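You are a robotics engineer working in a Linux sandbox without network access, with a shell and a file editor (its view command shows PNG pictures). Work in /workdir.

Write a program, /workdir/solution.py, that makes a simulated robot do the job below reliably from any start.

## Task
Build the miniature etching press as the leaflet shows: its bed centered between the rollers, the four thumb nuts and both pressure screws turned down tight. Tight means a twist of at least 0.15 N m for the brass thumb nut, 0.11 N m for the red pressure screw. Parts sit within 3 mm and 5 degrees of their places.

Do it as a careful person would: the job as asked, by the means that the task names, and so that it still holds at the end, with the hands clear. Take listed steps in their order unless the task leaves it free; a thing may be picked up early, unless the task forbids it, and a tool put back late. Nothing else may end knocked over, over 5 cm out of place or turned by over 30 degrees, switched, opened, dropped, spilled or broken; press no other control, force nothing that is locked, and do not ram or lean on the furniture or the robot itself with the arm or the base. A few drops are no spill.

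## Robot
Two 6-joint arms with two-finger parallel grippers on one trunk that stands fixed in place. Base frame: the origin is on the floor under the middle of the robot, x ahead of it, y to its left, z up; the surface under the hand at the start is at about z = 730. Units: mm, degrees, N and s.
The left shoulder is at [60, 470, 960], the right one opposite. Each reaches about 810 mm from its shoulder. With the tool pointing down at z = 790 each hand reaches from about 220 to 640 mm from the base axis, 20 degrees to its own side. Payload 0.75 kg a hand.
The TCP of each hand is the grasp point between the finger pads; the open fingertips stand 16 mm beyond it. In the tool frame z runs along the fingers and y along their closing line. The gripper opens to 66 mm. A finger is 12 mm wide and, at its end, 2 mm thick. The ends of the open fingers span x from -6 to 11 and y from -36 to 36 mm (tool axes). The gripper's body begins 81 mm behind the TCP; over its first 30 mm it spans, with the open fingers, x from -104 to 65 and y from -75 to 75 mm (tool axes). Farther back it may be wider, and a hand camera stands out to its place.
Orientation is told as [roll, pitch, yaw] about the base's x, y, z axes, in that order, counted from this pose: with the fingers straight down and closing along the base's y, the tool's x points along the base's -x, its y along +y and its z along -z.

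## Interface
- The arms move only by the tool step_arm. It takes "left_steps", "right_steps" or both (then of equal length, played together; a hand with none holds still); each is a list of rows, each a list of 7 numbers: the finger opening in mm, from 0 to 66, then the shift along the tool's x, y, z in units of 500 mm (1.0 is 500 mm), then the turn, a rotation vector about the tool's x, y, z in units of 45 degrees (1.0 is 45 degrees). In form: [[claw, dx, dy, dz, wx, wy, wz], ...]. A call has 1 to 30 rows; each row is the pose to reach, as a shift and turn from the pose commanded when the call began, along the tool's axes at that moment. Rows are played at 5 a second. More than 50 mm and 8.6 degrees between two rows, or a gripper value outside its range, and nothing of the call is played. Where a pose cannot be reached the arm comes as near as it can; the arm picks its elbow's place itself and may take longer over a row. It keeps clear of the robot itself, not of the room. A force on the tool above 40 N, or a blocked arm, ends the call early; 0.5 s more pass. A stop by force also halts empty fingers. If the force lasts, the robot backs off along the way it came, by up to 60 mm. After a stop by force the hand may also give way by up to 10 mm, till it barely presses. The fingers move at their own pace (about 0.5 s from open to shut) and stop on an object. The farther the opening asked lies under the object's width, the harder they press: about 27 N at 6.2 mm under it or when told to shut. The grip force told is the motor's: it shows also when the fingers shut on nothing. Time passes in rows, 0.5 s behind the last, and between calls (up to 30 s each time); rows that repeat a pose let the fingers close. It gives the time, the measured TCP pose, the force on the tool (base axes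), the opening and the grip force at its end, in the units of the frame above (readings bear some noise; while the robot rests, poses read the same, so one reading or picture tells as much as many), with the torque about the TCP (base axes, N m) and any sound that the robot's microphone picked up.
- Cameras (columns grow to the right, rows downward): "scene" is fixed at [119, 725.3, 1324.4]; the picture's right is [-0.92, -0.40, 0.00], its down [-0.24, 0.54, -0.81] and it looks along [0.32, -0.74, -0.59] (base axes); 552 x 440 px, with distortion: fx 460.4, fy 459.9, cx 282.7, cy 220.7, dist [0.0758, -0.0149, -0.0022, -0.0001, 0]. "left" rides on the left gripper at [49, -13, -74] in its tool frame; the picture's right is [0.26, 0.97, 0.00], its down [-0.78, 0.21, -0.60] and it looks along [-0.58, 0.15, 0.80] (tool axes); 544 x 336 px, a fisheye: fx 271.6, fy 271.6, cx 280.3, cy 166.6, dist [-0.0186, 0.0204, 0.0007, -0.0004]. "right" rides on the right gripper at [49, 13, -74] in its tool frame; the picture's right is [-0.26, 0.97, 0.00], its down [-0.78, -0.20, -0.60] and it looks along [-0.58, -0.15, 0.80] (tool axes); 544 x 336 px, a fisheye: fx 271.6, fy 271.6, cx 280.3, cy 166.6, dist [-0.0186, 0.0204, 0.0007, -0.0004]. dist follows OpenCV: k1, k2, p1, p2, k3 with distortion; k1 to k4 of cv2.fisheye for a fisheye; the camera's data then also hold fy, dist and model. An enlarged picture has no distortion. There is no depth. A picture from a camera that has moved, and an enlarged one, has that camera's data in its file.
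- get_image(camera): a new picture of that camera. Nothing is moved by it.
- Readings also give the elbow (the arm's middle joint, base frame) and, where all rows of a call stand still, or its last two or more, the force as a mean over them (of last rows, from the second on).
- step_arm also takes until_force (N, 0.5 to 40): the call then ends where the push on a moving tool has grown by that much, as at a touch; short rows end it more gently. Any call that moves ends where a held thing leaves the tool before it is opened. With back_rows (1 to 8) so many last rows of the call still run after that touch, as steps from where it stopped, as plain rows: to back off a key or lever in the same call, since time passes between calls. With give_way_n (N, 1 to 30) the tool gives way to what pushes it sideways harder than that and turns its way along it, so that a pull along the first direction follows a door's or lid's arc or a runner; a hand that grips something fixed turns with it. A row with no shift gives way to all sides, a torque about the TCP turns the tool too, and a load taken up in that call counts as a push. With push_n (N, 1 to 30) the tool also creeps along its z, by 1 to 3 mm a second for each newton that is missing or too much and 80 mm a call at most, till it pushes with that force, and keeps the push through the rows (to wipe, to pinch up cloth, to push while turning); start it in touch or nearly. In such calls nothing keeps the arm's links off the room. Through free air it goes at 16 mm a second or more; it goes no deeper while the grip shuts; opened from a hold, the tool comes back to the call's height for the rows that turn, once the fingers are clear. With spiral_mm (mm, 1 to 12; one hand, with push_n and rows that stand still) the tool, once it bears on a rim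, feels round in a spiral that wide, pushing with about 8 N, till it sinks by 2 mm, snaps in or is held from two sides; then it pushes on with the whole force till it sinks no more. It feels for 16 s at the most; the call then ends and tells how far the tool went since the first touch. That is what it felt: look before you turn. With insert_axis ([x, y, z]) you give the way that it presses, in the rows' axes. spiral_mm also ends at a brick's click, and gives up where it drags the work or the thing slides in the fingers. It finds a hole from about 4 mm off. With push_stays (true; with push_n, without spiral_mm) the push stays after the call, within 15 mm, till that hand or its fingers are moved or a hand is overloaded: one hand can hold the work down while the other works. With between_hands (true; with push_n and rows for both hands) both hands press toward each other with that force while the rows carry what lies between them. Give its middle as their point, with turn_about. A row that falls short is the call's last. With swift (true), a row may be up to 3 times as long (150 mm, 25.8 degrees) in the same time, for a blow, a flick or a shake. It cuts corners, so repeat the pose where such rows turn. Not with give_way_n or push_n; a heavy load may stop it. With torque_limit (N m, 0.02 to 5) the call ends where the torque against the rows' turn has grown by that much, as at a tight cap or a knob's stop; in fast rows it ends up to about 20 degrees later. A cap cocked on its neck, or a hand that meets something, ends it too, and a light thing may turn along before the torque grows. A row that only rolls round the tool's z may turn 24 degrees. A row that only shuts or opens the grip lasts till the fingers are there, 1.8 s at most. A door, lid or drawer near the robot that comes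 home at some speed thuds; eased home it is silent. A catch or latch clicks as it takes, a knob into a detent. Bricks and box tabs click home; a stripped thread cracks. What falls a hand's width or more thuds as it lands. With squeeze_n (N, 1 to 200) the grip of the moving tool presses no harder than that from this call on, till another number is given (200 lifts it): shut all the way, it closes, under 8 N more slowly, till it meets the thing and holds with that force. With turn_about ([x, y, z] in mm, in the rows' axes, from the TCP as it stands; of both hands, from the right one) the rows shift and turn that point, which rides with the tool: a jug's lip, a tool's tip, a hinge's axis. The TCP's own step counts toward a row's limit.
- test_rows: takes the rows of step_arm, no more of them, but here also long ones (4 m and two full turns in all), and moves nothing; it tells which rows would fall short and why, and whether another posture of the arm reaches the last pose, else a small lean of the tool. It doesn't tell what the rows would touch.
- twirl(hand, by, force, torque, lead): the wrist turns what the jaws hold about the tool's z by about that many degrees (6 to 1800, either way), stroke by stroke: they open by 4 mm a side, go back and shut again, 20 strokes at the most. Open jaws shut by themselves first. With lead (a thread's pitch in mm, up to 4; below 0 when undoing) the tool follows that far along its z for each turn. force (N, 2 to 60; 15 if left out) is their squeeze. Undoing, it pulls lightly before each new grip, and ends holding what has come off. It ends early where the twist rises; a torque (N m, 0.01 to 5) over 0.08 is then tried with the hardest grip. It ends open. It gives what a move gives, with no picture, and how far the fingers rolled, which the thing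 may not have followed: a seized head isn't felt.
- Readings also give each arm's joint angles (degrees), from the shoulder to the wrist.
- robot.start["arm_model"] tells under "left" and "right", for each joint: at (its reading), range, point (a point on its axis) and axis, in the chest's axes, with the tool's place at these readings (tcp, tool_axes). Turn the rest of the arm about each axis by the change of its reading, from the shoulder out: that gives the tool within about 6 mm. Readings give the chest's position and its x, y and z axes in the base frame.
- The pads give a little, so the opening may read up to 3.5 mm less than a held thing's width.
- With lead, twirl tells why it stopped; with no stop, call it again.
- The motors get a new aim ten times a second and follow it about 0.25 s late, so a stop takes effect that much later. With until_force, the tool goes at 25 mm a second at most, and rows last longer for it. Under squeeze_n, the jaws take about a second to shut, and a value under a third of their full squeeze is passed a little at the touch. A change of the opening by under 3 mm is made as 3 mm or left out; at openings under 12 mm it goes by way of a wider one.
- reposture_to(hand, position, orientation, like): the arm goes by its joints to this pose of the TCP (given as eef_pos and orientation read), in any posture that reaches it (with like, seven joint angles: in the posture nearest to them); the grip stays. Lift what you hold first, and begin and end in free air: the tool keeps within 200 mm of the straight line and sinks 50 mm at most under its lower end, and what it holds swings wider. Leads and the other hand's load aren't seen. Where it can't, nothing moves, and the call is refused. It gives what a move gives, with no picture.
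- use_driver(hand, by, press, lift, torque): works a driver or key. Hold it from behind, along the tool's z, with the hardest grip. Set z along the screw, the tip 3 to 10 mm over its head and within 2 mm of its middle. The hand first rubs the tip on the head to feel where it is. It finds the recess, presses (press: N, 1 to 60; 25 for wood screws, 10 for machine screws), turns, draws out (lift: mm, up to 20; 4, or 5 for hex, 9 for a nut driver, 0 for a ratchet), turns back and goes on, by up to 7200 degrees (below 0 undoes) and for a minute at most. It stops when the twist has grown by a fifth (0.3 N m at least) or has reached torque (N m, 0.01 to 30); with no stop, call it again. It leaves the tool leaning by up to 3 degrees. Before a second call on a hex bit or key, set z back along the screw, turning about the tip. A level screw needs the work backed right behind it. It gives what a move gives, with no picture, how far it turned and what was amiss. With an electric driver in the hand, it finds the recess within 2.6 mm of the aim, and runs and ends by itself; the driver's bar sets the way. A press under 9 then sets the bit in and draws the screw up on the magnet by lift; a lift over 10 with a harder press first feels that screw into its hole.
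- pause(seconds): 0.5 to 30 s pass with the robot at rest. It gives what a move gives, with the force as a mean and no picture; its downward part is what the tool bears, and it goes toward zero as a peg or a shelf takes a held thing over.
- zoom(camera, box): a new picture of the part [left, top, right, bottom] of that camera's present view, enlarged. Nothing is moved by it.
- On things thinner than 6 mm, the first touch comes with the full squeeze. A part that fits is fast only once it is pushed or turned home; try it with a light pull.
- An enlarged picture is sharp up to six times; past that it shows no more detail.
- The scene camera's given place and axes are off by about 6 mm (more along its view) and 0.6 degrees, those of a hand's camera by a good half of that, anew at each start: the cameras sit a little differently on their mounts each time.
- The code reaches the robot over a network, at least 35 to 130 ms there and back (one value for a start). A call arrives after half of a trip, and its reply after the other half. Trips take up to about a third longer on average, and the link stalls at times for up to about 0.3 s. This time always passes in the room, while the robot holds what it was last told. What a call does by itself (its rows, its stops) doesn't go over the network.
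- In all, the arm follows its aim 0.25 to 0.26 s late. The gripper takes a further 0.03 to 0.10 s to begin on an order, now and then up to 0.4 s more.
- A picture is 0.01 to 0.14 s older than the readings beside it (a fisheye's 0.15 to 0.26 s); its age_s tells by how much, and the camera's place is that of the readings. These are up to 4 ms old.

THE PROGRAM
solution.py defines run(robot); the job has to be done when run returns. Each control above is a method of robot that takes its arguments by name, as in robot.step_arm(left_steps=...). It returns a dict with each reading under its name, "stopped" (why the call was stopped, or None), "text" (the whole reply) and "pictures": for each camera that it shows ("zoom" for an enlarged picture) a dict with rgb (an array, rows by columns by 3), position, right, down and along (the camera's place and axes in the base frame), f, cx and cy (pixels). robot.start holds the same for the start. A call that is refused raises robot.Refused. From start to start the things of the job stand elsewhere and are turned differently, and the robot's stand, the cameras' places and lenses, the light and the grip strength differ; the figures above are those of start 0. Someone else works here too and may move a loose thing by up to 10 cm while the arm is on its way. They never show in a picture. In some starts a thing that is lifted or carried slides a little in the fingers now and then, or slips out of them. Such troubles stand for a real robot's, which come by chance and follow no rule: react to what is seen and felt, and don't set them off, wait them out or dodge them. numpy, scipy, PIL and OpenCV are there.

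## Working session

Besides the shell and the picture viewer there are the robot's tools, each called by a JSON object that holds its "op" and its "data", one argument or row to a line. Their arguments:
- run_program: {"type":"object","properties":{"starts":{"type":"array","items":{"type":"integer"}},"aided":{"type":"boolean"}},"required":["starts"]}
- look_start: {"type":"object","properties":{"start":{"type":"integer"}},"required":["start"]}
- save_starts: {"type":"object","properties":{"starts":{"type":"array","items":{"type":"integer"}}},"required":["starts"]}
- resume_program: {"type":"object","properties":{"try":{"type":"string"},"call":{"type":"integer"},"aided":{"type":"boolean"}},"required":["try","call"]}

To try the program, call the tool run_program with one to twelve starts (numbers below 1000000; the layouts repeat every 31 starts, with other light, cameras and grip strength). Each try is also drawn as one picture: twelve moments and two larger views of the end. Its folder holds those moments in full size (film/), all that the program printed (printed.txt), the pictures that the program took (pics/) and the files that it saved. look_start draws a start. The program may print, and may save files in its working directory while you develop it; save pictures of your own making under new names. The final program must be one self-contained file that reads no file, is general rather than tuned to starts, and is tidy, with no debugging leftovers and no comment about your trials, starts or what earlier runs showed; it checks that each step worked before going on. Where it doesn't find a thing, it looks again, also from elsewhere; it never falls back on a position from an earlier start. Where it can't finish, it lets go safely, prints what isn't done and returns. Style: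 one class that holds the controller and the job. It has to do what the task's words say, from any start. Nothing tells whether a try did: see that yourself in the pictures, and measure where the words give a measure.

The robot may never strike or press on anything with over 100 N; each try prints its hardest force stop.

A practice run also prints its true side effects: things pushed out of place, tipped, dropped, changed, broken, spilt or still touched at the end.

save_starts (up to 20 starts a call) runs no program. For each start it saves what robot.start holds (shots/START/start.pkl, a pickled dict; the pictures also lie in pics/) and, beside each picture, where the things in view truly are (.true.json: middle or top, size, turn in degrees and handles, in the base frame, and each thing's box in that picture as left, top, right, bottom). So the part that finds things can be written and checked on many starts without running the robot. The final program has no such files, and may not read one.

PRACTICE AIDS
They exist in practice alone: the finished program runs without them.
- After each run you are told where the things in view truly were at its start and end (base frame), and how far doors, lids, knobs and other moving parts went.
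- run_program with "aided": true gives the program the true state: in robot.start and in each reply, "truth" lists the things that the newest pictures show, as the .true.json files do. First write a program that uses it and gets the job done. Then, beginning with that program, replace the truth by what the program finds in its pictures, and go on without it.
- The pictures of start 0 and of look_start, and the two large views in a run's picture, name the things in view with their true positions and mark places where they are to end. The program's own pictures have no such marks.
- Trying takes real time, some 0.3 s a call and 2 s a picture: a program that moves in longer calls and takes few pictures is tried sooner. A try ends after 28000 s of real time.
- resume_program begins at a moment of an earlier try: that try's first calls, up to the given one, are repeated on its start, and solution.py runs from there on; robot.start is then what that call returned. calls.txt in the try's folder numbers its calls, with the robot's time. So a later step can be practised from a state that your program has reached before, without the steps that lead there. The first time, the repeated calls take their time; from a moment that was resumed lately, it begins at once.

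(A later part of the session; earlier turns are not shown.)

```bash
cd /workdir; head -n 330 src/e_look.py
```

```text
    # ------------------------------------------------------------ looking

    def zoom(self, arm, point, radius):
        """An enlarged picture of what lies within radius of a point given in the camera's axes."""
        u, v = project(arm.lens, point)[0]
        half = np.clip(272 * radius / norm(point), 36, 166)
        u, v = np.clip(u, half, 543 - half), np.clip(v, half, 335 - half)
        box = [int(u - half), int(v - half), int(u + half), int(v + half)]
        return make_view(self.call('zoom', camera=arm.name, box=box)['pictures']['zoom'])

    def zoom_on(self, arm, thing, doubt):
        return self.zoom(arm, apply(inv(self.camera(arm)), thing.pose[:3, 3]), 1.1 * thing.kind.shape.radius + doubt + 4)

    def calibrate_eye(self, arm):
        """Finds how the camera sits on the hand from the fingers in its picture."""
        self.set_opening(arm, 30)
        fingers, nominal = tip_shape(self.width(arm)), inv(EYES[arm.name])
        view = self.zoom(arm, nominal[:3, 3], 45)
        best = max((fit(view, fingers, pose, (), stiffness((5, 5, 5, .35, .35, .35)), (20, 16, 12, 8, 5, 3, 2, 2), nominal)
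                    for pose in search(view, fingers, [nominal @ shift(z=z) for z in (-5, 0, 5)], (), 70, blur=8)),
                   key=lambda found: found.score)
        if best.score > .7:
            arm.eye = inv(best.pose)
        self.set_opening(arm, 66)
        return best.score > .7

    def look_at(self, arm, point, distance, turn, lean=0.):
        """Brings a point into view between the fingers, opened if they are empty, leaning out as far as the reach asks."""
        across = np.cross(np.subtract(point, shoulder(arm.side)), UP)
        for more in range(0, 80, 3):
            pose = twist([0, 0, 0, *unit(across) * (lean + more)]) @ rot('z', turn * arm.side) @ DOWN
            pose = placed(pose, point - pose[:3, :3] @ (arm.eye[:3, 3] + distance * unit([-.4, 0, 1])))
            if norm(wrist(arm.side, pose)) < REACH - 10:
                break
        self.travel(arm, pose)
        if not arm.held and arm.opening < 66:
            self.set_opening(arm, 66)

    def blockers(self, arm, thing):
        """What may hide a thing from the camera, in the camera's axes."""
        back = inv(self.camera(arm))
        found = [(finger_shape(self.width(arm)), inv(arm.eye), .8)]
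        for other in self.things:
            if other is arm.held and other is not thing:
                found.append((other.kind.shape, inv(arm.eye) @ arm.grip, .5))
            elif other is not thing and not (thing.kind is REST and other.host is thing) and norm((other.pose - thing.pose)[:3, 3]) < 200:
                found.append((other.kind.shape, back @ other.pose, .3))
        return found

    def recognise(self, arm, view, thing, poses, doubt, tilt=2.):
        """The best fit of a thing near one of the poses, which may be off by doubt mm, and how well the colours agree."""
        shape, back, blockers = thing.shape, inv(self.camera(arm)), self.blockers(arm, thing)
        poses, again = [back @ pose for pose in poses], self.knows(thing) and not thing.host and poses[0] is thing.pose
        scale = view.f[0] / norm(poses[0][:3, 3])
        wide = doubt > 2 and (len(poses) > 1 or doubt * scale > 12)
        if wide:
            poses = search(view, shape, poses, blockers, int(min(doubt * scale, 200)) + 4, keep=min(len(poses), 5))
        slack = (10, 10, 2 * tilt, tilt, tilt, 15) if doubt > 2 else (doubt, doubt, doubt / 2, tilt, tilt, tilt)
        fits = [fit(view, shape, pose, blockers, stiffness(slack, inv(back) @ pose),
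                    (16, 12, 8, 5, 3, 2, 2, 2) if wide else (8, 5, 3, 2, 2, 2)) for pose in poses]
        if not fits:
            return Record(score=0., good=False, points=())
        for found in fits:
            found.explains = explained(view, shape, found) if can_tumble(thing.kind) else 1.
        found = max(fits, key=lambda found: found.score * found.explains * min(len(found.points) / 40, 1))
        if thing.kind is REST and found.score > .35 or thing is self.frame or again:
            enough = .94 if thing.kind is BED else .8 if thing.kind in (FRAME, REST) else .65
            stiff = stiffness((10, 10, 4, 2, 2, 4), inv(back) @ found.pose)
            vars(found).update(vars(polish(view, shape, found, blockers, stiff, enough)))
        masks = colours(view, arm.table)
        found.tint, found.bare = (share_on(mask, view, found.pose, found.points)
                                  for mask in (grown(masks[thing.kind.colour], 4), ~grown(~masks['table'], 3)))
        found.good = (found.score > thing.kind.merit - .05 and found.tint >= thing.kind.tint and len(found.points) > 25
                      and found.bare < (.45 if found.score > .72 or thing.kind in ROLLERS else .25))
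        return found

    def absorb(self, arm, found, thing):
        """Corrects the belief about the joints by a fit of a thing whose height and tilt are known.

        A sight of the frame that the joints can't explain means that it has been moved.
        """
        sight = unit(inv(found.pose)[:3, 3]) * norm(found.pose[:3, 3]) * .004
        noise = np.linalg.inv(found.information) + np.diag([.15] * 3 + [.1 if thing is self.frame else 1.5] * 3) ** 2
        noise[:3, :3] += np.outer(sight, sight)
        whiten, root = np.linalg.cholesky(np.linalg.inv(noise)).T, np.linalg.cholesky(self.doubt)
        joints, known = self.read_joints(arm), placed(thing.pose, [0, 0, thing.pose[2, 3]])
        seen = self.camera(arm) @ found.pose
        turn = untwist(seen @ inv(known))[5]

        def unpack(x):
            belief = self.belief + root @ x[:15]
            if thing is self.frame:
                return belief, shift(*belief[12:14], TABLE) @ rot('z', belief[14])
            return belief, shift(*(seen[:2, 3] + x[15:17])) @ rot('z', turn + x[17]) @ known

        def misfit(x):
            belief, pose = unpack(x)
            camera = forward(arm.side, joints + belief[arm.slots]) @ arm.eye
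            return np.r_[whiten @ untwist(inv(camera @ found.pose) @ pose), x[:15], x[15:] / 100]

        solved = least_squares(misfit, np.zeros(18), method='lm')
        if thing is self.frame and solved.cost > 7 and self.doubt[12, 12] < 50:
            self.loosen_frame(10, 8)
            return self.absorb(arm, found, thing)
        self.belief, thing.pose = unpack(solved.x)
        self.doubt = root @ np.linalg.inv(solved.jac.T @ solved.jac)[:15, :15] @ root.T
        self.settle()
        return 2 * solved.cost

    def settle(self):
        """Moves the frame to where it is believed to be, and with it and the roller rest what rides on them."""
        self.frame.pose = shift(*self.belief[12:14], TABLE) @ rot('z', self.belief[14])
        for thing in self.things:
            if thing.host:
                thing.pose = thing.host.pose @ thing.seat

    def loosen_frame(self, mm, degrees):
        self.doubt[12:, 12:] += np.diag([mm, mm, degrees]) ** 2

    def see_frame(self, arm, doubt=10., turns=(0,), tilt=2.):
        view = self.zoom(arm, apply(inv(self.camera(arm)) @ self.frame.pose, [0, 0, 45]), 105 + doubt)
        for doubt, turns in (doubt, turns), (doubt + 15, sorted({*turns, -10, -5, 5, 10})):
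            found = self.recognise(arm, view, self.frame, [self.frame.pose @ rot('z', turn) for turn in turns], doubt, tilt)
            if found.score > .6 and len(found.points) > (35 if doubt > 3 else 15):
                self.absorb(arm, found, self.frame)
                return True
            if self.is_hidden(arm, self.frame):
                break
        return False

    def is_hidden(self, arm, thing):
        """Whether too little of a thing is in view to tell where it is."""
        return len(visible(arm.lens, thing.kind.shape, inv(self.camera(arm)) @ thing.pose, self.blockers(arm, thing), 3.7)[0]) < 45

    def see(self, arm, thing, doubt=10.):
        """Finds a thing again near where it is believed to rest."""
        if thing is self.frame:
            self.loosen_frame(.5, .3)
            return self.see_frame(arm, doubt)
        if thing.host is self.frame:
            return self.see_seated(arm, thing, 4. if self.see(arm, self.frame, doubt) else 6.)
        if thing.host:
            return self.see(arm, thing.host, doubt)
        if thing.kind is REST:
            thing.shape = laden(other for other in self.things if other.host is thing)
        view = self.zoom_on(arm, thing, doubt)
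        found = self.recognise(arm, view, thing, [thing.pose], max(doubt, 3))
        seen = found.good and not (doubt > 3 and can_tumble(thing.kind) and self.lies_otherwise(arm, view, thing, found))
        if seen:
            self.absorb(arm, found, thing)
        return seen

    def lies_otherwise(self, arm, view, thing, found):
        """Whether another way of lying fits the picture clearly better, as it does when the thing has tipped over."""
        spot = apply(self.camera(arm) @ found.pose, thing.kind.middle)
        patch = Record(spot=spot, ray=spot - self.camera(arm)[:3, 3])
        others = (self.recognise(arm, view, thing, self.guesses(thing.kind, patch, rest), 9) for rest in thing.kind.rests)
        return any(other.good and other.score * other.explains > 1.12 * found.score * found.explains
                   and difference(thing.kind, other.pose, found.pose)[1] > 25 for other in others)

    def see_seated(self, arm, thing, doubt, others=()):
        """Measures how a part lies in the frame, trying other likely places too; a view that leaves it open doesn't count."""
        view = self.zoom_on(arm, thing, doubt)
        starts = [(thing.pose, slack) for slack in {min(doubt, 2), doubt}] + [(self.frame.pose @ other, 2) for other in others]
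        found = max((self.recognise(arm, view, thing, [pose], slack, slack / 2) for pose, slack in starts),
                    key=lambda found: found.good * found.score)
        seen = found.good and np.linalg.inv(found.information).diagonal()[:3].max() < (6 if thing.kind in (NUT, SCREW) else 1.7)
        if seen:
            thing.pose = self.camera(arm) @ found.pose
            thing.seat = inv(self.frame.pose) @ thing.pose
        return seen

    def see_neighbours(self, arm, thing):
        """Finds again what stands close by a thing, so that the room between them is known from one view."""
        for other in self.things:
            if (other is not thing and other is not thing.host and not other.host
                    and gap(thing.kind.shape, thing.pose, other.kind.shape, other.pose, 30) < 25):
                self.see(arm, other, 12)

    def see_held(self, arm, doubt=4.):
        """Measures how the held part sits in the fingers; it may have slid or turned between them."""
        shape, back, arm.held.pose = arm.held.kind.shape, inv(arm.eye), self.tool(arm) @ arm.grip
        view = self.zoom(arm, apply(back, arm.grip[:3, 3]), 1.1 * shape.radius + 6)
        blockers, stiff = self.blockers(arm, arm.held), stiffness((3, .7, 3, 2, 8, 3), arm.grip)
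        slid = [back @ shift(x, 0, z) @ arm.grip for x, z in ((0, 0), (-2.5, 0), (2.5, 0), (0, 2.5))]
        turned = [back @ shift(z=16) @ rot('y', a) @ shift(z=-16) @ arm.grip for a in range(-20, 21, 5)]
        starts = [(pose, (6, 4)) for pose in slid]
        starts += [(pose, (12, 8)) for pose in slid[:1] + search(view, shape, turned, blockers, int(doubt * view.f[0] / 105), keep=3)]
        fits = [fit(view, shape, pose, blockers, stiff, (*reaches, 5, 3, 2, 2, 2, 2)) for pose, reaches in starts]
        found = max(fits, key=lambda found: found.score + .02 * (found is fits[0]))
        enough = .94 if arm.held.kind is BED else arm.held.kind.merit + .05
        found = polish(view, shape, found, blockers, stiffness((3, 2, 3, 6, 8, 6), arm.grip), enough)
        seen = found.score > min(.5, arm.held.kind.merit - .05)
        if seen:
            arm.grip = nearest_alike(arm.held.kind, arm.eye @ found.pose, arm.grip)
        return seen

    def overview(self, arm):
        """A whole picture, where each of its pixels meets the table's level, and which of them do so nearby."""
        view, camera = make_view(self.call('get_image', camera=arm.name)['pictures'][arm.name]), self.camera(arm)
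        ground = ground_points(view, camera)
        cells = cells_of(ground)
        return view, ground, ((cells > 0) & (cells < MAP_SIZE)).all(2) & (np.linalg.norm(ground - camera[:3, 3], axis=2) < 620)

    def learn_table(self, arm):
        """Takes the commonest colour round the frame for the table's, or that well ahead of the robot till the frame is found."""
        view, ground, near = self.overview(arm)
        near &= np.linalg.norm(ground - self.frame.pose[:3, 3], axis=2) < 230 if self.things else ground[..., 0] > 380
        tones = view.tone[near & (view.tone[..., 0] > 4.5)][:, 1:]
        tones = tones[::len(tones) // 600 + 1]
        apart = np.linalg.norm(tones[:, None] - tones, axis=2)
        arm.table = np.median(tones[apart[(apart < .025).sum(1).argmax()] < .065], axis=0)

    def patches(self, arm):
        """Patches of colour in a whole picture that no known thing explains, largest first."""
        (view, ground, near), camera = self.overview(arm), self.camera(arm)
        masks = colours(view, arm.table)
        self.bare[tuple(cells_of(ground[near & ~grown(~masks['table'], 1)]).T)] = True
        for thing in self.things:
            pose = inv(camera) @ thing.pose
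            body = silhouette(view, thing.kind.shape, pose)
            shown = body.sum() > 40 and near[body].all() and inside(view, project(view, apply(pose, thing.kind.shape.corners))).all()
            if shown and thing is not self.frame and not thing.host and masks['table'][body].mean() > .75:
                self.forget(thing)
        size = np.abs(np.cross(np.gradient(ground, axis=0), np.gradient(ground, axis=1))[..., 2])
        found = {}
        covers = [(thing.kind, grown(silhouette(view, thing.kind.shape, inv(camera) @ thing.pose), 3)) for thing in self.things]
        searches = [(colour, [BLOCK.name] * (colour == SCREW.colour)) for colour in sorted({kind.colour for kind in KINDS})]
        for colour, decks in searches + [(kind.colour, DECKS) for kind in self.missing() if self.may_have_fallen(kind)]:
            mask = masks[colour] & near
            for kind, cover in covers:
                if kind.name not in decks:
                    mask &= ~cover
            mask = cv2.morphologyEx(mask.astype(np.uint8), cv2.MORPH_OPEN, np.ones((2, 2), np.uint8)) > 0
            boss = masks['brass'] & (colour == BRIDGE.colour)
            count, labels = cv2.connectedComponents(grown(mask | boss, 3).astype(np.uint8))
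            for label in np.flatnonzero(np.bincount(labels[mask], size[mask], count) > 40):
                patch = (labels == label) & mask
                around = grown(patch, 7) & ~grown(patch, 4)
                if (masks['table'] | masks['wood'] | masks['orange'])[around].mean() > .4 and patch.sum() > 12:
                    ray, area = camera[:3, :3] @ rays(view, np.argwhere(patch).mean(0)[::-1])[0], size[patch].sum()
                    found[colour, area] = Record(colour=colour, area=area, ray=ray,
                                                 spot=camera[:3, 3] + ray * (TABLE + 10 - camera[2, 3]) / ray[2])
        return sorted(found.values(), key=lambda patch: -patch.area)

    def may_have_fallen(self, kind):
        return can_tumble(kind) and kind.name in self.last_places

    def guesses(self, kind, patch, rest):
        """Poses in which a thing of that kind would make this patch of colour; a lost part may lie on top of a flat thing."""
        poses = []
        for turn in range(0, 360, 10 if kind.shape.radius < 60 else 5):
            pose = shift(z=TABLE) @ rot('z', turn) @ rest
            if poses and difference(kind, pose, poses[0])[1] < 2:
                break
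            spot = apply(pose, kind.middle)
            poses.append(shift(*(patch.spot + patch.ray * (spot[2] - patch.spot[2]) / patch.ray[2] - spot)) @ pose)
        for deck in self.things if self.may_have_fallen(kind) and rest is not SCREW.rests[0] else ():
            if deck.kind.name in DECKS and not deck.host:
                raised = [shift(*patch.ray * DECKS[deck.kind.name] / patch.ray[2]) @ pose for pose in poses]
                poses = ([pose for pose in poses if overhang(deck, apply(pose, kind.middle)) > -2]
                         + [pose for pose in raised if overhang(deck, apply(pose, kind.middle)) < 6]) or poses
        return poses

    def loads(self, kind):
        """The sets of rollers that may lie on a thing of that kind, the fullest first; one that was lost may lie elsewhere."""
        rollers = [roller for roller in self.missing() if kind is REST and roller in ROLLERS]
        return [load for count in (2, 1, 0) for load in combinations(rollers, count)
                if all(roller in load or roller.name in self.last_places for roller in rollers)]

    def shows_wheel(self, arm, view, found):
        red = grown(colours(view, arm.table)[WHEEL.colour], 4)
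        return share_on(red, view, found.pose, found.points[found.points[:, 1] < -60]) > .6

    def face_wheel(self, arm, view, rest, found):
        """A fit of the rollers' rest that is turned so that the handwheel falls on red."""
        fits = (self.recognise(arm, view, rest, [self.camera(arm) @ found.pose @ turn], 2) for turn in HALF_TURN)
        return next((other for other in fits if other.score and self.shows_wheel(arm, view, other)), Record(score=0.))

    def identify(self, arm, patch, kinds):
        """Looks closely at a patch of colour and adds the thing that makes it, if it is of one of the kinds."""
        trials = [(kind, load, np.allclose(rest[2], kind.rests[0][2]) and load == self.loads(kind)[0], self.guesses(kind, patch, rest))
                  for kind in kinds if kind.colour == patch.colour and kind.area[0] < patch.area < kind.area[1]
                  for rest in kind.rests for load in self.loads(kind)]
        if not trials:
            return
        radius = max(kind.shape.radius * (1.7 if kind is WHEEL else 1.1) for kind, *_ in trials)
        view = self.zoom(arm, apply(inv(self.camera(arm)), patch.spot), radius + 15)
        masks, results = colours(view, arm.table), []
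        for kind, load, usual, poses in trials:
            thing = a_thing(kind, poses[0])
            riders = [a_thing(roller, shift(roller.cradle, 0, CRADLE), thing) for roller in load]
            if riders:
                thing.shape = laden(riders)
            found = self.recognise(arm, view, thing, poses, 6 + .3 * kind.shape.radius)
            if found.score and WHEEL in load:
                found = self.face_wheel(arm, view, thing, found)
            if found.score:
                body, seen = silhouette(view, thing.shape, found.pose), self.camera(arm) @ found.pose
                thing.pose = min(poses, key=lambda pose: norm(untwist(inv(pose) @ seen)[3:]) + abs(pose[2, 3] - seen[2, 3]))
                found.inside = (masks[patch.colour] & body).sum() / ((masks[patch.colour] & grown(body, 20)).sum() + 1)
                likely = usual or self.may_have_fallen(kind)
                clear = found.good and (usual or len(found.points) > 70)
                results.append((clear * found.score * found.inside * (1 if likely else .85), found, thing, riders))
        if results:
            merit, found, thing, riders = max(results, key=lambda result: result[0] * result[1].explains)
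            enough = thing.kind.merit * (.85 if thing.kind.name in self.last_places else 1)
            if merit > enough and found.whole > .7 and len(found.points) > 40 and self.admit(arm, found, thing):
                self.things += [rider for rider in riders if rider.kind.name not in self.last_places]
                self.settle()

    def admit(self, arm, found, thing):
        """Adds a new thing, unless a larger one stands in that place; smaller ones there were seen wrongly."""
        pose = placed(self.camera(arm) @ found.pose, [*(self.camera(arm) @ found.pose)[:2, 3], thing.pose[2, 3]])
        sure = found.score > (.6 if thing.kind is SCREW else .75) and thing.kind not in ROLLERS
        rivals = [other for other in self.things if other.host is not self.frame
                  and {other.kind.name, thing.kind.name} != {SCREW.name, BLOCK.name}
                  and (not sure or other.kind.colour == thing.kind.colour)
                  and norm((other.pose - pose)[:3, 3]) < 200 and gap(thing.shape, pose, other.kind.shape, other.pose, 1) < -2]
        if any(other.kind.shape.radius >= thing.kind.shape.radius for other in rivals):
            return False
        for other in rivals:
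            self.forget(other)
        self.absorb(arm, found, thing)
        self.things.append(thing)
        return True

    def forget(self, thing):
        gone = [other for other in self.things if other is thing or other.host is thing]
        self.last_places.update({other.kind.name: other.pose[:2, 3] for other in gone})
```

```bash
cd /workdir; tail -n +331 src/e_look.py; cat src/g_job.py
```

```text
        self.things = [other for other in self.things if all(other is not one for one in gone)]

    def knows(self, thing):
        return any(other is thing for other in self.things)

    def missing(self):
        return [kind for kind in KINDS if sum(thing.kind is kind for thing in self.things) < kind.count]

    def table_outline(self):
        """The corners of as much of the table's top as has been seen."""
        bare = cv2.morphologyEx(self.bare.astype(np.uint8), cv2.MORPH_CLOSE, np.ones((3, 3), np.uint8))
        cells = np.argwhere(cv2.morphologyEx(bare, cv2.MORPH_OPEN, np.ones((7, 7), np.uint8)))
        return cv2.convexHull((MAP_CORNER + CELL * (cells + .5)).astype(np.float32))

    def scan(self, arm):
        """Looks for the things that are missing in what the camera now shows."""
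        patches, outline = self.patches(arm), self.table_outline()
        for patch in patches:
            if (patch.ray[2] < -.68 and cv2.pointPolygonTest(outline, patch.spot[:2].tolist(), True) > 4
                    and not any(norm(bridge.pose[:3, 3] - patch.spot) < 20 for bridge in self.loose(BRIDGE))):
                self.identify(arm, patch, [kind for kind in self.missing() if kind not in ROLLERS or self.loose(REST)])

    def loose(self, kind):
        return [thing for thing in self.things if thing.kind is kind and thing.host is not self.frame]

    def find_rider(self, arm, rest, kind):
        """Adds a roller of that kind if one lies on the rest, in a cradle or not, or is propped on its edge."""
        view, best = self.zoom_on(arm, rest, 45), Record(score=.7, riders=[])
        masks, back = colours(view, arm.table), inv(self.camera(arm))
        steel = ~masks['wood'] & ~masks['table'] & (view.tone[..., 0] > 4.4)
        for x, y in product(range(-96, 97, 16), repeat=2):
            ways = [lying(CRADLE + 2)] if max(abs(x), abs(y)) < 60 else [lying(17, 'x', tilt) for tilt in (-6, 6)]
            rider = a_thing(kind, shift(x, y) @ ways[0], rest)
            if share_on(steel, view, back @ rider.pose, list(product(range(-8, 9, 2), range(-8, 9, 2), [0]))) < .4:
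                continue
            poses = [rest.pose @ shift(x, y) @ rot('z', turn) @ way for turn in range(0, 360 if kind is WHEEL else 180, 5) for way in ways]
            found = self.recognise(arm, view, rider, poses, 12, 3)
            if found.good and found.score > best.score and (kind is ROLLER or self.shows_wheel(arm, view, found)):
                rider = a_thing(kind, seat_on_rest(back @ rest.pose, found.pose), rest)
                if (masks['wood'][silhouette(view, kind.shape, found.pose)].mean() < .4
                        and all(norm((other.pose - rider.pose)[:3, 3]) > 22 for other in self.things if other.kind in ROLLERS)):
                    best = Record(score=found.score, riders=[rider])
        self.things += best.riders

    def search_rest(self, turn):
        """Looks on the rest for missing rollers; for the plain one only when it can't be mistaken for the other."""
        for rest in self.loose(REST) if any(kind in ROLLERS for kind in self.missing()) else ():
            arm = self.inspect(rest, turn)
            for kind in ROLLERS:
                if self.knows(rest) and kind in self.missing() and (kind is WHEEL or WHEEL not in self.missing()):
                    self.find_rider(arm, rest, kind)

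    def look_for(self, kind):
        """Looks round the place where a thing was last lost, then everywhere."""
        self.empty_hands()
        place = self.last_places.setdefault(kind.name, self.middle)
        arm = self.left if place[1] > 0 else self.right
        for distance, turn in (260, 0), (340, -70), (340, 60):
            if kind in self.missing():
                self.look_at(arm, [*place, TABLE], distance, turn, -15)
                self.scan(arm)
                self.search_rest(turn)
        if kind in self.missing():
            self.survey()

    def find_frame(self, arm):
        """Looks for the frame in a whole picture."""
        known, self.things = self.things, []
        patches, self.things = self.patches(arm), known
        for patch in patches:
            if patch.colour == FRAME.colour and patch.area > FRAME.area[0] / 2:
                before, self.belief[12:] = self.belief[12:].copy(), [*self.guesses(FRAME, patch, FRAME.rests[0])[0][:2, 3], 0]
                self.loosen_frame(60, 30)
                self.settle()
                if self.see_frame(arm, 50, range(-60, 61, 8), 8):
                    return True
                self.belief[12:] = before
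                self.settle()
        return False

    def view_frame(self, arm):
        """Looks at the frame from well above, wherever it has got to."""
        self.look_at(arm, apply(self.frame.pose, [0, 0, 40]), 310, -25)
        self.loosen_frame(10, 5)
        if not (self.see_frame(arm, 30, (-8, 0, 8), 4) or self.find_frame(arm)):
            raise RuntimeError("the frame can't be found")

    def calibrate(self):
        """Finds the frame, and from it how far the readings of both arms are off."""
        self.things = []
        for arm in self.arms:
            self.reposture(arm, shift(330, 400 * arm.side, TABLE + 270) @ rot('y', 15) @ DOWN)
        for arm in self.arms:
            self.calibrate_eye(arm)
            for x, y in (270, 70), (270, -20), (340, 150), (400, 40):
                self.travel(arm, shift(x, y * arm.side, TABLE + 260) @ rot('y', 10) @ DOWN)
                self.learn_table(arm)
                if self.see_frame(arm, 70, range(-12, 13, 6), 8) if self.things else self.find_frame(arm):
                    self.things, self.middle = [self.frame], self.frame.pose[:2, 3]
                    break
            else:
                raise RuntimeError("the frame can't be found")
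            for turn, lean in (-70, 0), (35, 25), (-25, 0):
                self.look_at(arm, apply(self.frame.pose, [0, 0, 40]), 290, turn, lean)
                self.see_frame(arm, 30, (-4, 0, 4), 4)
            self.learn_table(arm)

    def survey(self):
        """Looks over the table till every thing is found."""
        x0, y0 = self.middle
        for turn, distance in (0, 370), (-60, 300), (50, 300):
            for arm in self.arms:
                for x, y in (-170, 30), (-130, 260), (90, 300), (90, 130):
                    if self.missing() or not turn:
                        self.look_at(arm, [x0 + x, y0 + y * arm.side, TABLE], distance, turn, -15)
                        self.scan(arm)
            self.search_rest(turn)
            if not self.missing():
                return


    # ------------------------------------------------------------ turning nuts and screws down

    def roll(self, arm, degrees, pace=23., sinking=0., **options):
        """Sets the opening, then rolls the tool about its own axis; tells whether a rising twist ended that."""
        turns = np.linspace(0, degrees, int(abs(degrees) / pace) + 2)
        rows = [[float(arm.opening), 0, 0, sinking / 500, 0, 0, turn / 45] for turn in turns]
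        reply = self.call('step_arm', **{arm.name + '_steps': rows}, **options)
        try:
            self.follow(arm, arm.command @ shift(z=sinking) @ rot('z', degrees), reply)
        except RuntimeError:
            if not re.search('torque grew|left the tool', reply['stopped'] or ''):
                raise
        return 'torque grew' in (reply['stopped'] or '')

    def roll_left(self, arm):
        """How far the wrist can still turn a thread down."""
        return STROKE / 2 + arm.side * self.read_joints(arm)[5]

    def reach_head(self, thing):
        plan = self.plan_in_place(thing, thing.kind.grasps[:1])
        self.close_in(plan)
        return plan.arm

    def tip_offset(self, arm, thing):
        """How far the fingertips are from where they should grip a head."""
        return apply(inv(thing.pose) @ self.tool(arm), [0, 0, 16]) - apply(thing.kind.grasps[0].tool, [0, 0, 16])

    def wind_back(self, arm, thing, seat, lift=0.):
        """Opens the fingers, rolls back for the next stroke and sees that they still stand round the head."""
        arm.opening = thing.kind.grasps[0].width + 13
        if norm(self.tip_offset(arm, thing)[:2]) < 7 and angle(-self.tool(arm)[:3, 2], UP) < 7:
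            self.roll(arm, self.roll_left(arm) - STROKE, sinking=-lift)
            if self.see_seated(arm, thing, 3.):
                off = self.tip_offset(arm, thing)
                if norm(off[:2]) < 4 and (seat.pose - thing.seat)[2, 3] - 4 < off[2] < 4 and angle(-self.tool(arm)[:3, 2], UP) < 4:
                    if off[2] > 1:
                        self.sink(arm, off[2], 0)
                    return arm
        self.set_opening(arm, arm.opening)
        self.rise(arm, 40)
        return self.reach_head(thing)

    def twist_by(self, arm, degrees):
        """Rolls on a little and gives the torque against that, the wrist's own friction included."""
        self.roll(arm, degrees, 4)
        return self.reading[arm.name + '_moment'][2]

    def tighten(self, arm, thing, opening):
        """Turns a head on till the fingers slip on it, and tells whether that twist was enough.

        No torque stop is used here, since the hand swings back after one and would loosen the thread.
        """
        idle, twists = np.mean([self.twist_by(arm, 6) for _ in range(3)]), []
        arm.opening = opening
        for _ in range(18):
            against = self.twist_by(arm, 6) - idle
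            if twists or against > .08:
                twists.append(against)
            reached = sorted(twists)[-2] / thing.kind.tight if len(twists) > 2 else 0
            if reached > 1.5 or len(twists) == 8 or norm(self.tip_offset(arm, thing)[:2]) > 6:
                break
        self.set_opening(arm, thing.kind.grasps[0].width + 13)
        return reached > 1.2

    def turn_down(self, arm, thing, seat):
        """Turns a nut or screw down with a light grip till it bears, then tightens it."""
        light, bears = thing.kind.grasps[0].width - thing.kind.pinch, False
        openings = iter([light - .2] * 2 * (thing.kind is SCREW))
        for _ in range(20):
            height, push = (thing.seat - seat.pose)[2, 3], 0.
            if bears and height < seat.slack[2]:
                if self.tighten(arm, thing, next(openings, 0)):
                    return arm
                bears = False
            elif self.roll_left(arm) > 40:
                arm.opening, push = light, 1.2 * (height > 5)
                bears = self.roll(arm, self.roll_left(arm), sinking=push, torque_limit=.08)
            arm = self.wind_back(arm, thing, seat, 0 if bears else push)
        raise RuntimeError("the %s doesn't come tight" % thing.kind.name)

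    def screw_on(self, seat):
        """Sets a nut or screw on its thread, with the camera facing the frame, and turns it down tight with an upright hand."""
        reach, side = min((wrist_reach(self.frame.pose, seat, side), side) for side in (1, -1))
        if reach > REACH - 2:
            self.draw_near(side)
        thing = self.seek(seat)
        if thing:
            arm = self.reach_head(thing)
        else:
            arm, place = self.fetch(seat), shift(z=seat.drop) @ self.frame.pose @ seat.pose
            outward = (place - self.frame.pose)[:3, 3] * [1, 1, 0]
            tool = min((place @ turn @ inv(arm.grip) for turn in SPINS),
                       key=lambda tool: self.easiest(arm, [tool], arm.span + 5, arm.held, .5)[0] + angle(tool[:3, 0], outward) / 45)
            arm.goal = tool @ arm.grip
            self.insert(arm, self.frame, seat)
            thing, arm.held = arm.held, None
            thing.host, thing.seat = self.frame, shift(z=seat.drop) @ seat.pose
            self.settle()
            if norm((self.tool(arm) - thing.pose)[:2, 3]) > 3 or angle(-self.tool(arm)[:3, 2], UP) > 3:
                arm = self.wind_back(arm, thing, seat)
        arm = self.turn_down(arm, thing, seat)
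        self.rise(arm, 40)
        self.confirm(arm, thing, seat)

    # ------------------------------------------------------------ the job

    def recover(self, arm):
        """Gets a hand up and clear after something went wrong; it keeps only a part that it still holds."""
        if arm.held and not self.holds(arm):
            arm.held.pose = self.tool(arm) @ arm.grip
            self.forget(arm.held)
            arm.held = None
        if not arm.held and arm.opening < self.width(arm) + 3:
            self.set_opening(arm, min(self.width(arm) + 8, 66))
        if self.lowest(arm, self.tool(arm)) < CLEAR:
            self.rise(arm, CLEAR - self.lowest(arm, self.tool(arm)))

    def persist(self, step, *arguments, tries=12):
        """Does a step, anew from a safe state whenever it goes wrong, and now and then with a fresh look at the table."""
        for attempt in range(tries):
            try:
                for arm in self.arms if attempt else ():
                    self.recover(arm)
                if attempt % 3 == 2 and self.things:
                    self.view_frame(self.right if self.left.held else self.left)
                if attempt % 3 == 0 and attempt:
                    self.empty_hands()
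                if attempt in (4, 7, 10) and self.things and not any(arm.held for arm in self.arms):
                    self.things = [thing for thing in self.things if thing is self.frame or thing.host is self.frame]
                    self.survey()
                return step(*arguments)
            except (RuntimeError, ValueError, self.robot.Refused) as error:
                trouble = error
                print('Setback: %s.' % error)
        raise RuntimeError(trouble)

    def place_frame(self):
        """Brings the frame to where both hands reach it with the fingers straight down."""
        self.bring_frame(0, self.nearest_x())
        self.bring_frame(1, self.station(self.frame.pose)[1])

    def withdraw(self, arm):
        """Sets down what a hand still holds and takes it well away."""
        if arm.held:
            self.put_aside(arm)
        self.park(arm)

    def build(self):
        """Does the steps in the leaflet's order, and tells what is left undone."""
        steps = [('find the frame', self.calibrate), ('find the parts', self.survey), ('bring the frame into reach', self.place_frame)]
        for seat in LAID:
            steps.append(('put in the ' + seat.kind.name, self.lay, seat))
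            if seat is FIRST_UPPER:
                steps.append(('check the plain roller', self.recheck, ROLLER_SEAT))
        steps.append(('check the bed', self.recheck, BED_SEAT))
        steps += [('turn down a ' + seat.kind.name, self.screw_on, seat) for seat in SCREWED]
        try:
            while steps:
                self.persist(*steps[0][1:])
                steps.pop(0)
        except RuntimeError as error:
            print('Stopped: %s. Not done: %s.' % (error, '; '.join(step[0] for step in steps)))
        for arm in self.arms:
            try:
                self.recover(arm)
                self.persist(self.withdraw, arm, tries=3)
            except RuntimeError as error:
                print('The %s hand is not clear: %s.' % (arm.name, error))


def run(robot):
    PressBuilder(robot).build()
```

```bash
cd /workdir; head -n 310 src/f_plan.py
```

```text
    # ------------------------------------------------------------ choosing grasps

    def strain(self, arm, tool):
        """How awkward a tool pose is for the arm: more where a grasp has failed, infinite where it is out of reach."""
        if tool[2, 2] > -.6 or not self.reaches(arm, tool):
            return np.inf
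        joints = inverse(arm.side, tool)
        failures = sum((np.abs(other - tool) < [.12, .12, .12, 15]).all() for other in self.failed_grasps)
        return ((angle(-tool[:3, 2], UP) / 22) ** 2 + max(0., norm(wrist(arm.side, tool)) - 560) / 25 + 2 * failures ** 2
                + max(0., joints[1] - self.belief[arm.slots][1] - 65) * 2 + (joints[3] / 70) ** 2 + (joints[5] / 160) ** 4)

    def is_free(self, arm, tool, opening, thing, margin=2.5):
        """Whether the hand can come straight down to this pose without touching anything but the thing."""
        hand = hand_shape(round(opening))
        if (apply(tool, hand.corners)[:, 2].min() < TABLE + min(margin - 2, .5)
                or gap(hand, self.aim(arm, tool), PLATFORM, np.eye(4), 7) < 6):
            return False
        return all(gap(hand, shift(z=up) @ tool, other.kind.shape, other.pose, margin + 1) > margin
                   for other in self.things if other is not thing and (thing is None or other.host is not thing)
                   and norm(other.pose[:2, 3] - tool[:2, 3]) < 250
                   for up in (0, 20, 45))

    def easiest(self, arm, tools, opening, thing, margin=2.5, bound=np.inf):
        """The least awkward of the tool poses that is free, with its cost."""
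        for cost, tool in sorted(((self.strain(arm, tool), tool) for tool in tools), key=lambda option: option[0])[:30]:
            if cost < bound and self.is_free(arm, tool, opening, thing, margin):
                return cost, tool
        return np.inf, None

    def easiest_goal(self, arm, thing, grip, width, goals, bound=np.inf):
        """Of the goals, each a cost and a pose, the one that a thing held like this is best brought to."""
        best = None
        for extra, goal in goals:
            if extra < bound:
                tools = [goal @ turn @ inv(grip) for turn in thing.kind.alike]
                cost, tool = self.easiest(arm, tools, width + 5, thing, .5, bound - extra)
                if tool is not None:
                    bound, best = extra + cost, tool @ grip
        return (np.inf if best is None else bound), best

    def plan(self, thing, choices, goals):
        """The best way to take a thing so that it can be brought to one of the goals."""
        options, best = [], Record(cost=np.inf)
        for arm, grasp in product(self.arms, choices):
            tools = [thing.pose @ turn @ grasp.tool for turn in thing.kind.alike]
            options.append((grasp.cost + min(self.strain(arm, tool) for tool in tools), arm, grasp, tools))
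        for least, arm, grasp, tools in sorted(options, key=lambda option: option[0]):
            if least >= best.cost:
                break
            cost, tool = self.easiest(arm, tools, grasp.opening, thing)
            if tool is not None:
                cost += grasp.cost
                cost += self.easiest_goal(arm, thing, grasp.grip, grasp.width, goals, best.cost - cost)[0]
                if cost < best.cost:
                    best = Record(cost=cost, arm=arm, thing=thing, grasp=grasp, tool=inv(thing.pose) @ tool)
        return best

    def room_for(self, thing):
        """For each cell of the table: how far it is from other things, from unseen ground and from the frame's ways."""
        free = cv2.morphologyEx(self.bare.astype(np.uint8), cv2.MORPH_CLOSE, np.ones((3, 3), np.uint8))
        for other in sorted(self.things, key=lambda other: other is not thing):
            outline = cv2.convexHull(cells_of(apply(other.pose, other.kind.shape.corners))[:, ::-1].astype(np.int32))
            cv2.fillConvexPoly(free, outline, int(other is thing))
        x, y = self.frame.pose[:2, 3]
        (_, low), (far, high) = cells_of(np.array([[0, min(y, -25) - 95], [x + 105, max(y, 0) + 85]]))
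        free[:far, low:high] = 0
        return cv2.distanceTransform(free, cv2.DIST_L2, 5) * CELL

    def resting_places(self, thing):
        """Free poses to put a thing aside in, each with a cost: upright, or else so that it can be stood up next.

        Where the hand can't turn it that far, it is leant over till it topples.
        """
        kind, goals, room, outline = thing.kind, [], self.room_for(thing), self.table_outline()
        if kind is SCREW:
            goals = [(0., holder.pose @ hole.pose) for holder in self.loose(BLOCK) for hole in self.free_holes(holder, thing)]
        spots = np.array(list(product(range(260, 620, 20), range(-480, 481, 20), [TABLE])))
        away = np.min([np.linalg.norm((spots - shoulder(side))[:, :2], axis=1) for side in (-1, home_side(kind))], axis=0)
        brink = np.array([cv2.pointPolygonTest(outline, spot[:2].tolist(), True) for spot in spots])
        remote = np.maximum(np.abs(away - 400) - 65, 0) / 25 + np.maximum(120 - brink, 0) / 50
        cramped = np.maximum(440 - away, 0) / 20 + 3 * (spots[:, 0] < 380) + 5 * (np.linalg.norm(spots - thing.pose[:3, 3], axis=1) < 60)
        for rest in kind.rests[kind is SCREW:] + TOPPLING.get(kind.name, []):
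            tilt = angle(rest[:3, 2], UP)
            for turn in range(0, 360, 360 if kind.alike is SPINS and abs(rest[2, 2]) > .99 else 30):
                pose = rot('z', turn) @ rest
                cells = cells_of(spots[:, None] + apply(pose, edges(kind.shape, 16.)[0]))
                free = room[cells[..., 0], cells[..., 1]].min(1)
                costs = remote + (tilt > 10) * cramped + np.maximum(45 - free, 0) / 10 + 1e3 * (free < 16)
                for side in 1, -1:
                    for k in np.argsort(costs + 1e3 * (spots[:, 1] * side < 0))[:3]:
                        if costs[k] < 1e3 and spots[k, 1] * side > 0:
                            awry = abs(wrap(heading(pose[:2, 2]) - heading(shoulder(side) - spots[k])))
                            goals.append((costs[k] + (tilt > 10) * (tilt / 2 + awry / 15), shift(*spots[k]) @ pose))
        return sorted(goals, key=lambda goal: goal[0])

    def free_holes(self, holder, screw):
        return [hole for hole in HOLES if all(other is screw or norm((holder.pose @ hole.pose - other.pose)[:3, 3]) > 15
                                              for other in self.loose(SCREW))]

    # ------------------------------------------------------------ taking and letting go

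    def hover(self, arm, tool, thing):
        """Brings the hand near a grasp, with the thing in view."""
        for back in 70, 55, 40, 25:
            pose = self.drawn_in(arm, shift(z=70 - back) @ tool @ shift(z=-back))
            if self.is_free(arm, pose, arm.opening, thing):
                break
        self.travel(arm, pose)

    def close_in(self, plan):
        """Brings the open fingers round a thing as planned, by sight."""
        self.empty_hands()
        arm, thing, before = plan.arm, plan.thing, plan.thing.pose
        arm.opening = plan.grasp.opening
        self.hover(arm, before @ plan.tool, thing)
        for attempt in range(6):
            if not self.see(arm, thing, 3 if attempt else 18):
                if thing.host is not self.frame or not any(self.sightings(arm, thing)):
                    self.forget(thing)
                raise RuntimeError('the %s is not where it was' % thing.kind.name)
            if not attempt:
                self.scan(arm)
            tool = nearest_alike(thing.kind, thing.pose, before) @ plan.tool
            if not self.is_free(arm, tool, arm.opening, thing, 1.):
                self.see_neighbours(arm, thing)
            if not self.is_free(arm, tool, arm.opening, thing, 1.):
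                raise RuntimeError('there is no room for the fingers')
            if attempt and norm((tool - self.tool(arm))[:2, 3]) < .9 + .2 * attempt:
                break
            top = apply(thing.pose, thing.kind.shape.corners * [1, thing.kind is not WHEEL, 1])[:, 2].max()
            clear = min(top + 4 - apply(tool, [0, 0, 16])[2], 22)
            self.hop(arm, shift(z=clear) @ tool, share=.6 if attempt else 1.)
        if self.sink(arm, (self.tool(arm) - tool)[2, 3]) > 2.5:
            self.failed_grasps.append(tool)
            if thing.kind in ROLLERS and thing.host is not self.frame:
                self.forget(thing)
            raise RuntimeError('the fingers met something')

    def grip(self, plan):
        """Shuts the fingers on a thing as planned."""
        arm, thing, grip = plan.arm, plan.thing, plan.grasp.grip
        self.close_in(plan)
        self.set_opening(arm, 0)
        if abs(self.width(arm) - plan.grasp.width + 1) > 3:
            self.failed_grasps.append(self.tool(arm))
            if thing.host is not self.frame:
                self.forget(thing)
            raise RuntimeError('the grasp missed')
        arm.held, arm.span, arm.balks = thing, self.width(arm), 0
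        arm.grip = aligned(nearest_alike(thing.kind, inv(self.tool(arm)) @ thing.pose, grip), grip[1, :3], [0, 1, 0])
        arm.grip[1, 3] = grip[1, 3]

    def take(self, plan):
        """Grips a thing, lifts it and measures how it sits in the fingers."""
        arm = plan.arm
        self.grip(plan)
        arm.held.host = None
        self.doubt[arm.slots, arm.slots] += np.eye(6) * .15
        self.rise(arm, 40)
        self.check_hold(arm)

    def holds(self, arm):
        return arm.held is not None and abs(self.width(arm) - arm.span) < 4

    def check_hold(self, arm, by_sight=True):
        """Makes sure that the part is still between the fingers, and finds anew how it sits there."""
        if not (self.holds(arm) and (self.see_held(arm) or self.see_held(arm, 12) or not by_sight)):
            raise RuntimeError('the part has slipped')

    def let_go(self, arm):
        """Opens the fingers, at first so little that a roller can't get away, and draws them up along their faces."""
        self.relax(arm)
        thing, arm.held = arm.held, None
        thing.pose = self.tool(arm) @ arm.grip
        for more in 3.5, 9:
            self.set_opening(arm, min(arm.span + more, 66))
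        closing = self.tool(arm)[:3, 1]
        self.rise(arm, 40, unit(UP - closing * closing[2]) if abs(closing[2]) > .4 else UP)

    def place_aside(self, arm):
        """Where to set the held thing down: as it rests best, or else just as it hangs in the fingers."""
        places = [(cost, pose) for cost, pose in self.resting_places(arm.held) if arm.balks < 2 or pose[2, 3] < TABLE + 26]
        _, goal = self.easiest_goal(arm, arm.held, arm.grip, arm.span, places)
        if goal is not None:
            return goal
        tools = [placed(turn @ DOWN, pose[:3, 3]) for _, pose in places for turn in SPINS[::4]]
        _, tool = self.easiest(arm, [shift(z=TABLE + 1 - self.lowest(arm, tool)) @ tool for tool in tools], arm.span + 5, arm.held, 12)
        if tool is None:
            raise RuntimeError('there is no place to put the %s' % arm.held.kind.name)
        return tool @ arm.grip

    def put_aside(self, arm):
        """Sets the held thing down on a free spot, a screw in its block if it can."""
        thing, arm.goal = arm.held, self.place_aside(arm)
        if thing.kind is SCREW and arm.goal[2, 3] > TABLE + 26:
            holder, arm.balks = self.loose(BLOCK)[0], arm.balks + 1
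            self.insert(arm, holder, min(HOLES, key=lambda hole: norm((holder.pose @ hole.pose - arm.goal)[:3, 3])))
        else:
            self.travel(arm, shift(z=60) @ arm.goal @ inv(arm.grip))
            self.check_hold(arm, by_sight=False)
            self.hop(arm, shift(z=8) @ arm.goal @ inv(arm.grip))
            self.sink(arm, (self.tool(arm) @ arm.grip - arm.goal)[2, 3] + 2, 3)
        self.let_go(arm)
        thing.pose = placed(arm.goal, [*thing.pose[:2, 3], arm.goal[2, 3]])
        steady = any(angle(thing.pose[2, :3], (rest @ turn)[2, :3]) < 1 for rest, turn in product(thing.kind.rests, thing.kind.alike))
        if not (steady and self.see(arm, thing, 8)):
            self.forget(thing)

    def empty_hands(self):
        for arm in self.arms:
            if arm.held:
                self.put_aside(arm)

    def plan_relay(self, thing):
        cradled = thing.host and thing.kind in ROLLERS
        return self.plan(thing, [grasp for grasp in thing.kind.handles if not (cradled and grasp.skew)], self.resting_places(thing))

    def inspect(self, thing, turn=-30):
        """Takes a close look at a thing and its neighbours."""
        arm = self.left if thing.pose[1, 3] > 0 else self.right
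        self.look_at(arm, thing.pose[:3, 3], 250, turn, -15)
        if self.see(arm, thing, 18):
            self.see_neighbours(arm, thing)
        elif thing.host is not self.frame:
            self.forget(thing)
        return arm

    def draw_rest(self, rest):
        """Slides the rollers' rest a little nearer."""
        plan = self.plan_in_place(rest, REST.grasps)
        self.grip(plan)
        self.rest_drawn, tool = True, self.tool(plan.arm)
        try:
            self.glide(plan.arm, [shift(*-36 * unit(wrist(plan.arm.side, tool)[:2])) @ tool], 4)
        finally:
            self.let_go(plan.arm)
            self.forget(plan.thing)

    def free(self, thing):
        """Makes a thing that can't be taken accessible: draws the rest nearer, but only once, or shoves the frame off it."""
        if thing.kind is ROLLER and thing.host and thing.host.kind is REST and not self.rest_drawn:
            self.draw_rest(thing.host)
        elif not thing.host and gap(FRAME.shape, self.frame.pose, thing.kind.shape, thing.pose, 31) < 30:
            self.move_frame(np.array([0, 30 * np.sign((self.frame.pose - thing.pose)[1, 3])]))

    def relay(self, things):
        """Moves whichever of the things is easiest to a better place."""
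        plan = min((self.plan_relay(thing) for thing in things), key=lambda plan: plan.cost)
        if plan.cost == np.inf:
            for thing in things:
                self.inspect(thing)
                if self.knows(thing) and self.plan_relay(thing).cost == np.inf:
                    self.free(thing)
            raise RuntimeError('the %s is out of reach' % things[0].kind.name)
        self.take(plan)
        self.put_aside(plan.arm)

    # ------------------------------------------------------------ bringing the frame into reach

    def stretch(self, frame):
        """How far a wrist must be from its shoulder to work at all seats; a hand may lean a little unless it has to screw.

        Where one arm can't do all the screwing, each does that on its own side.
        """
        laying = max(wrist_reach(frame, seat, home_side(seat.kind)) for seat in LAID) - 12
        alone = max(wrist_reach(frame, seat, home_side(seat.kind)) for seat in SCREWED)
        shared = max(wrist_reach(frame, seat, np.sign(seat.pose[1, 3])) for seat in SCREWED)
        return min(max(far, EASY) + 3 * max(far - REACH, 0) + extra for far, extra in ((max(laying, alone), 0), (max(laying, shared), 35)))

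    def in_the_way(self, start, way, margin):
        """The things that the frame would come near on a straight way."""
        poses = [shift(*np.multiply(way, share)) @ start for share in np.linspace(0, 1, int(norm(way) / 40) + 2)]
        return [thing for thing in self.things if thing is not self.frame and thing.host is not self.frame and any(
            gap(FRAME.shape, pose, thing.kind.shape, thing.pose, margin + 1) < margin for pose in poses
            if norm((pose - thing.pose)[:2, 3]) < 130 + thing.kind.shape.radius)]

    def ahead_of(self, start, way, margin):
        """The things that the frame would come near on a straight way, but for those that it draws away from at once."""
        return self.in_the_way(shift(*unit(way) * (margin + 3)) @ start, unit(way) * max(norm(way) - margin - 3, 0), margin)

    def on_the_bed(self):
        return [thing for thing, bed in product(self.things, self.loose(BED))
                if self.may_have_fallen(thing.kind) and gap(BED.shape, bed.pose, thing.kind.shape, thing.pose, 3) < 2]

    def hemmed_in(self, way):
        """The things that would be much harder to take once the frame has gone that way and the press is built."""
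        near = [thing for thing in self.things if is_movable(thing)
                and norm((thing.pose - self.frame.pose)[:2, 3] - way) < 170 + thing.kind.shape.radius]
        now, things = [self.plan_relay(thing).cost for thing in near], self.things
        self.things = things + [a_thing(seat.kind, seat.pose, self.frame) for seat in LAID + SCREWED if seat.kind is not LOWER]
        self.belief[12:14] += way
        self.settle()
        then = [self.plan_relay(thing).cost for thing in near]
        self.things = things
        self.belief[12:14] -= way
        self.settle()
        return [thing for thing, before, after in zip(near, now, then) if after > before + 3]

    def station(self, start):
        """How good the best place to work is that the frame can be shoved to sideways, and its y."""
        options = [(self.stretch(shift(y=way) @ start) + abs(way) / 20 + 6 * (way != 0), way)
                   for way in [0, *range(-240, -7, 4), *range(8, 241, 4)]]
        for cost, way in sorted(options):
            first = np.sign(way) * 8
            if way == 0 or all(is_movable(thing) for thing in self.in_the_way(shift(y=first) @ start, (0, way - first), 12)):
                return cost, start[1, 3] + way

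    def nearest_x(self):
        """How near the robot the frame can be brought, staying on the table and with room for the bed."""
        edge = MAP_CORNER[0] + CELL * np.argmax(self.bare.sum(1) > self.bare.sum(1).max() / 3)
```

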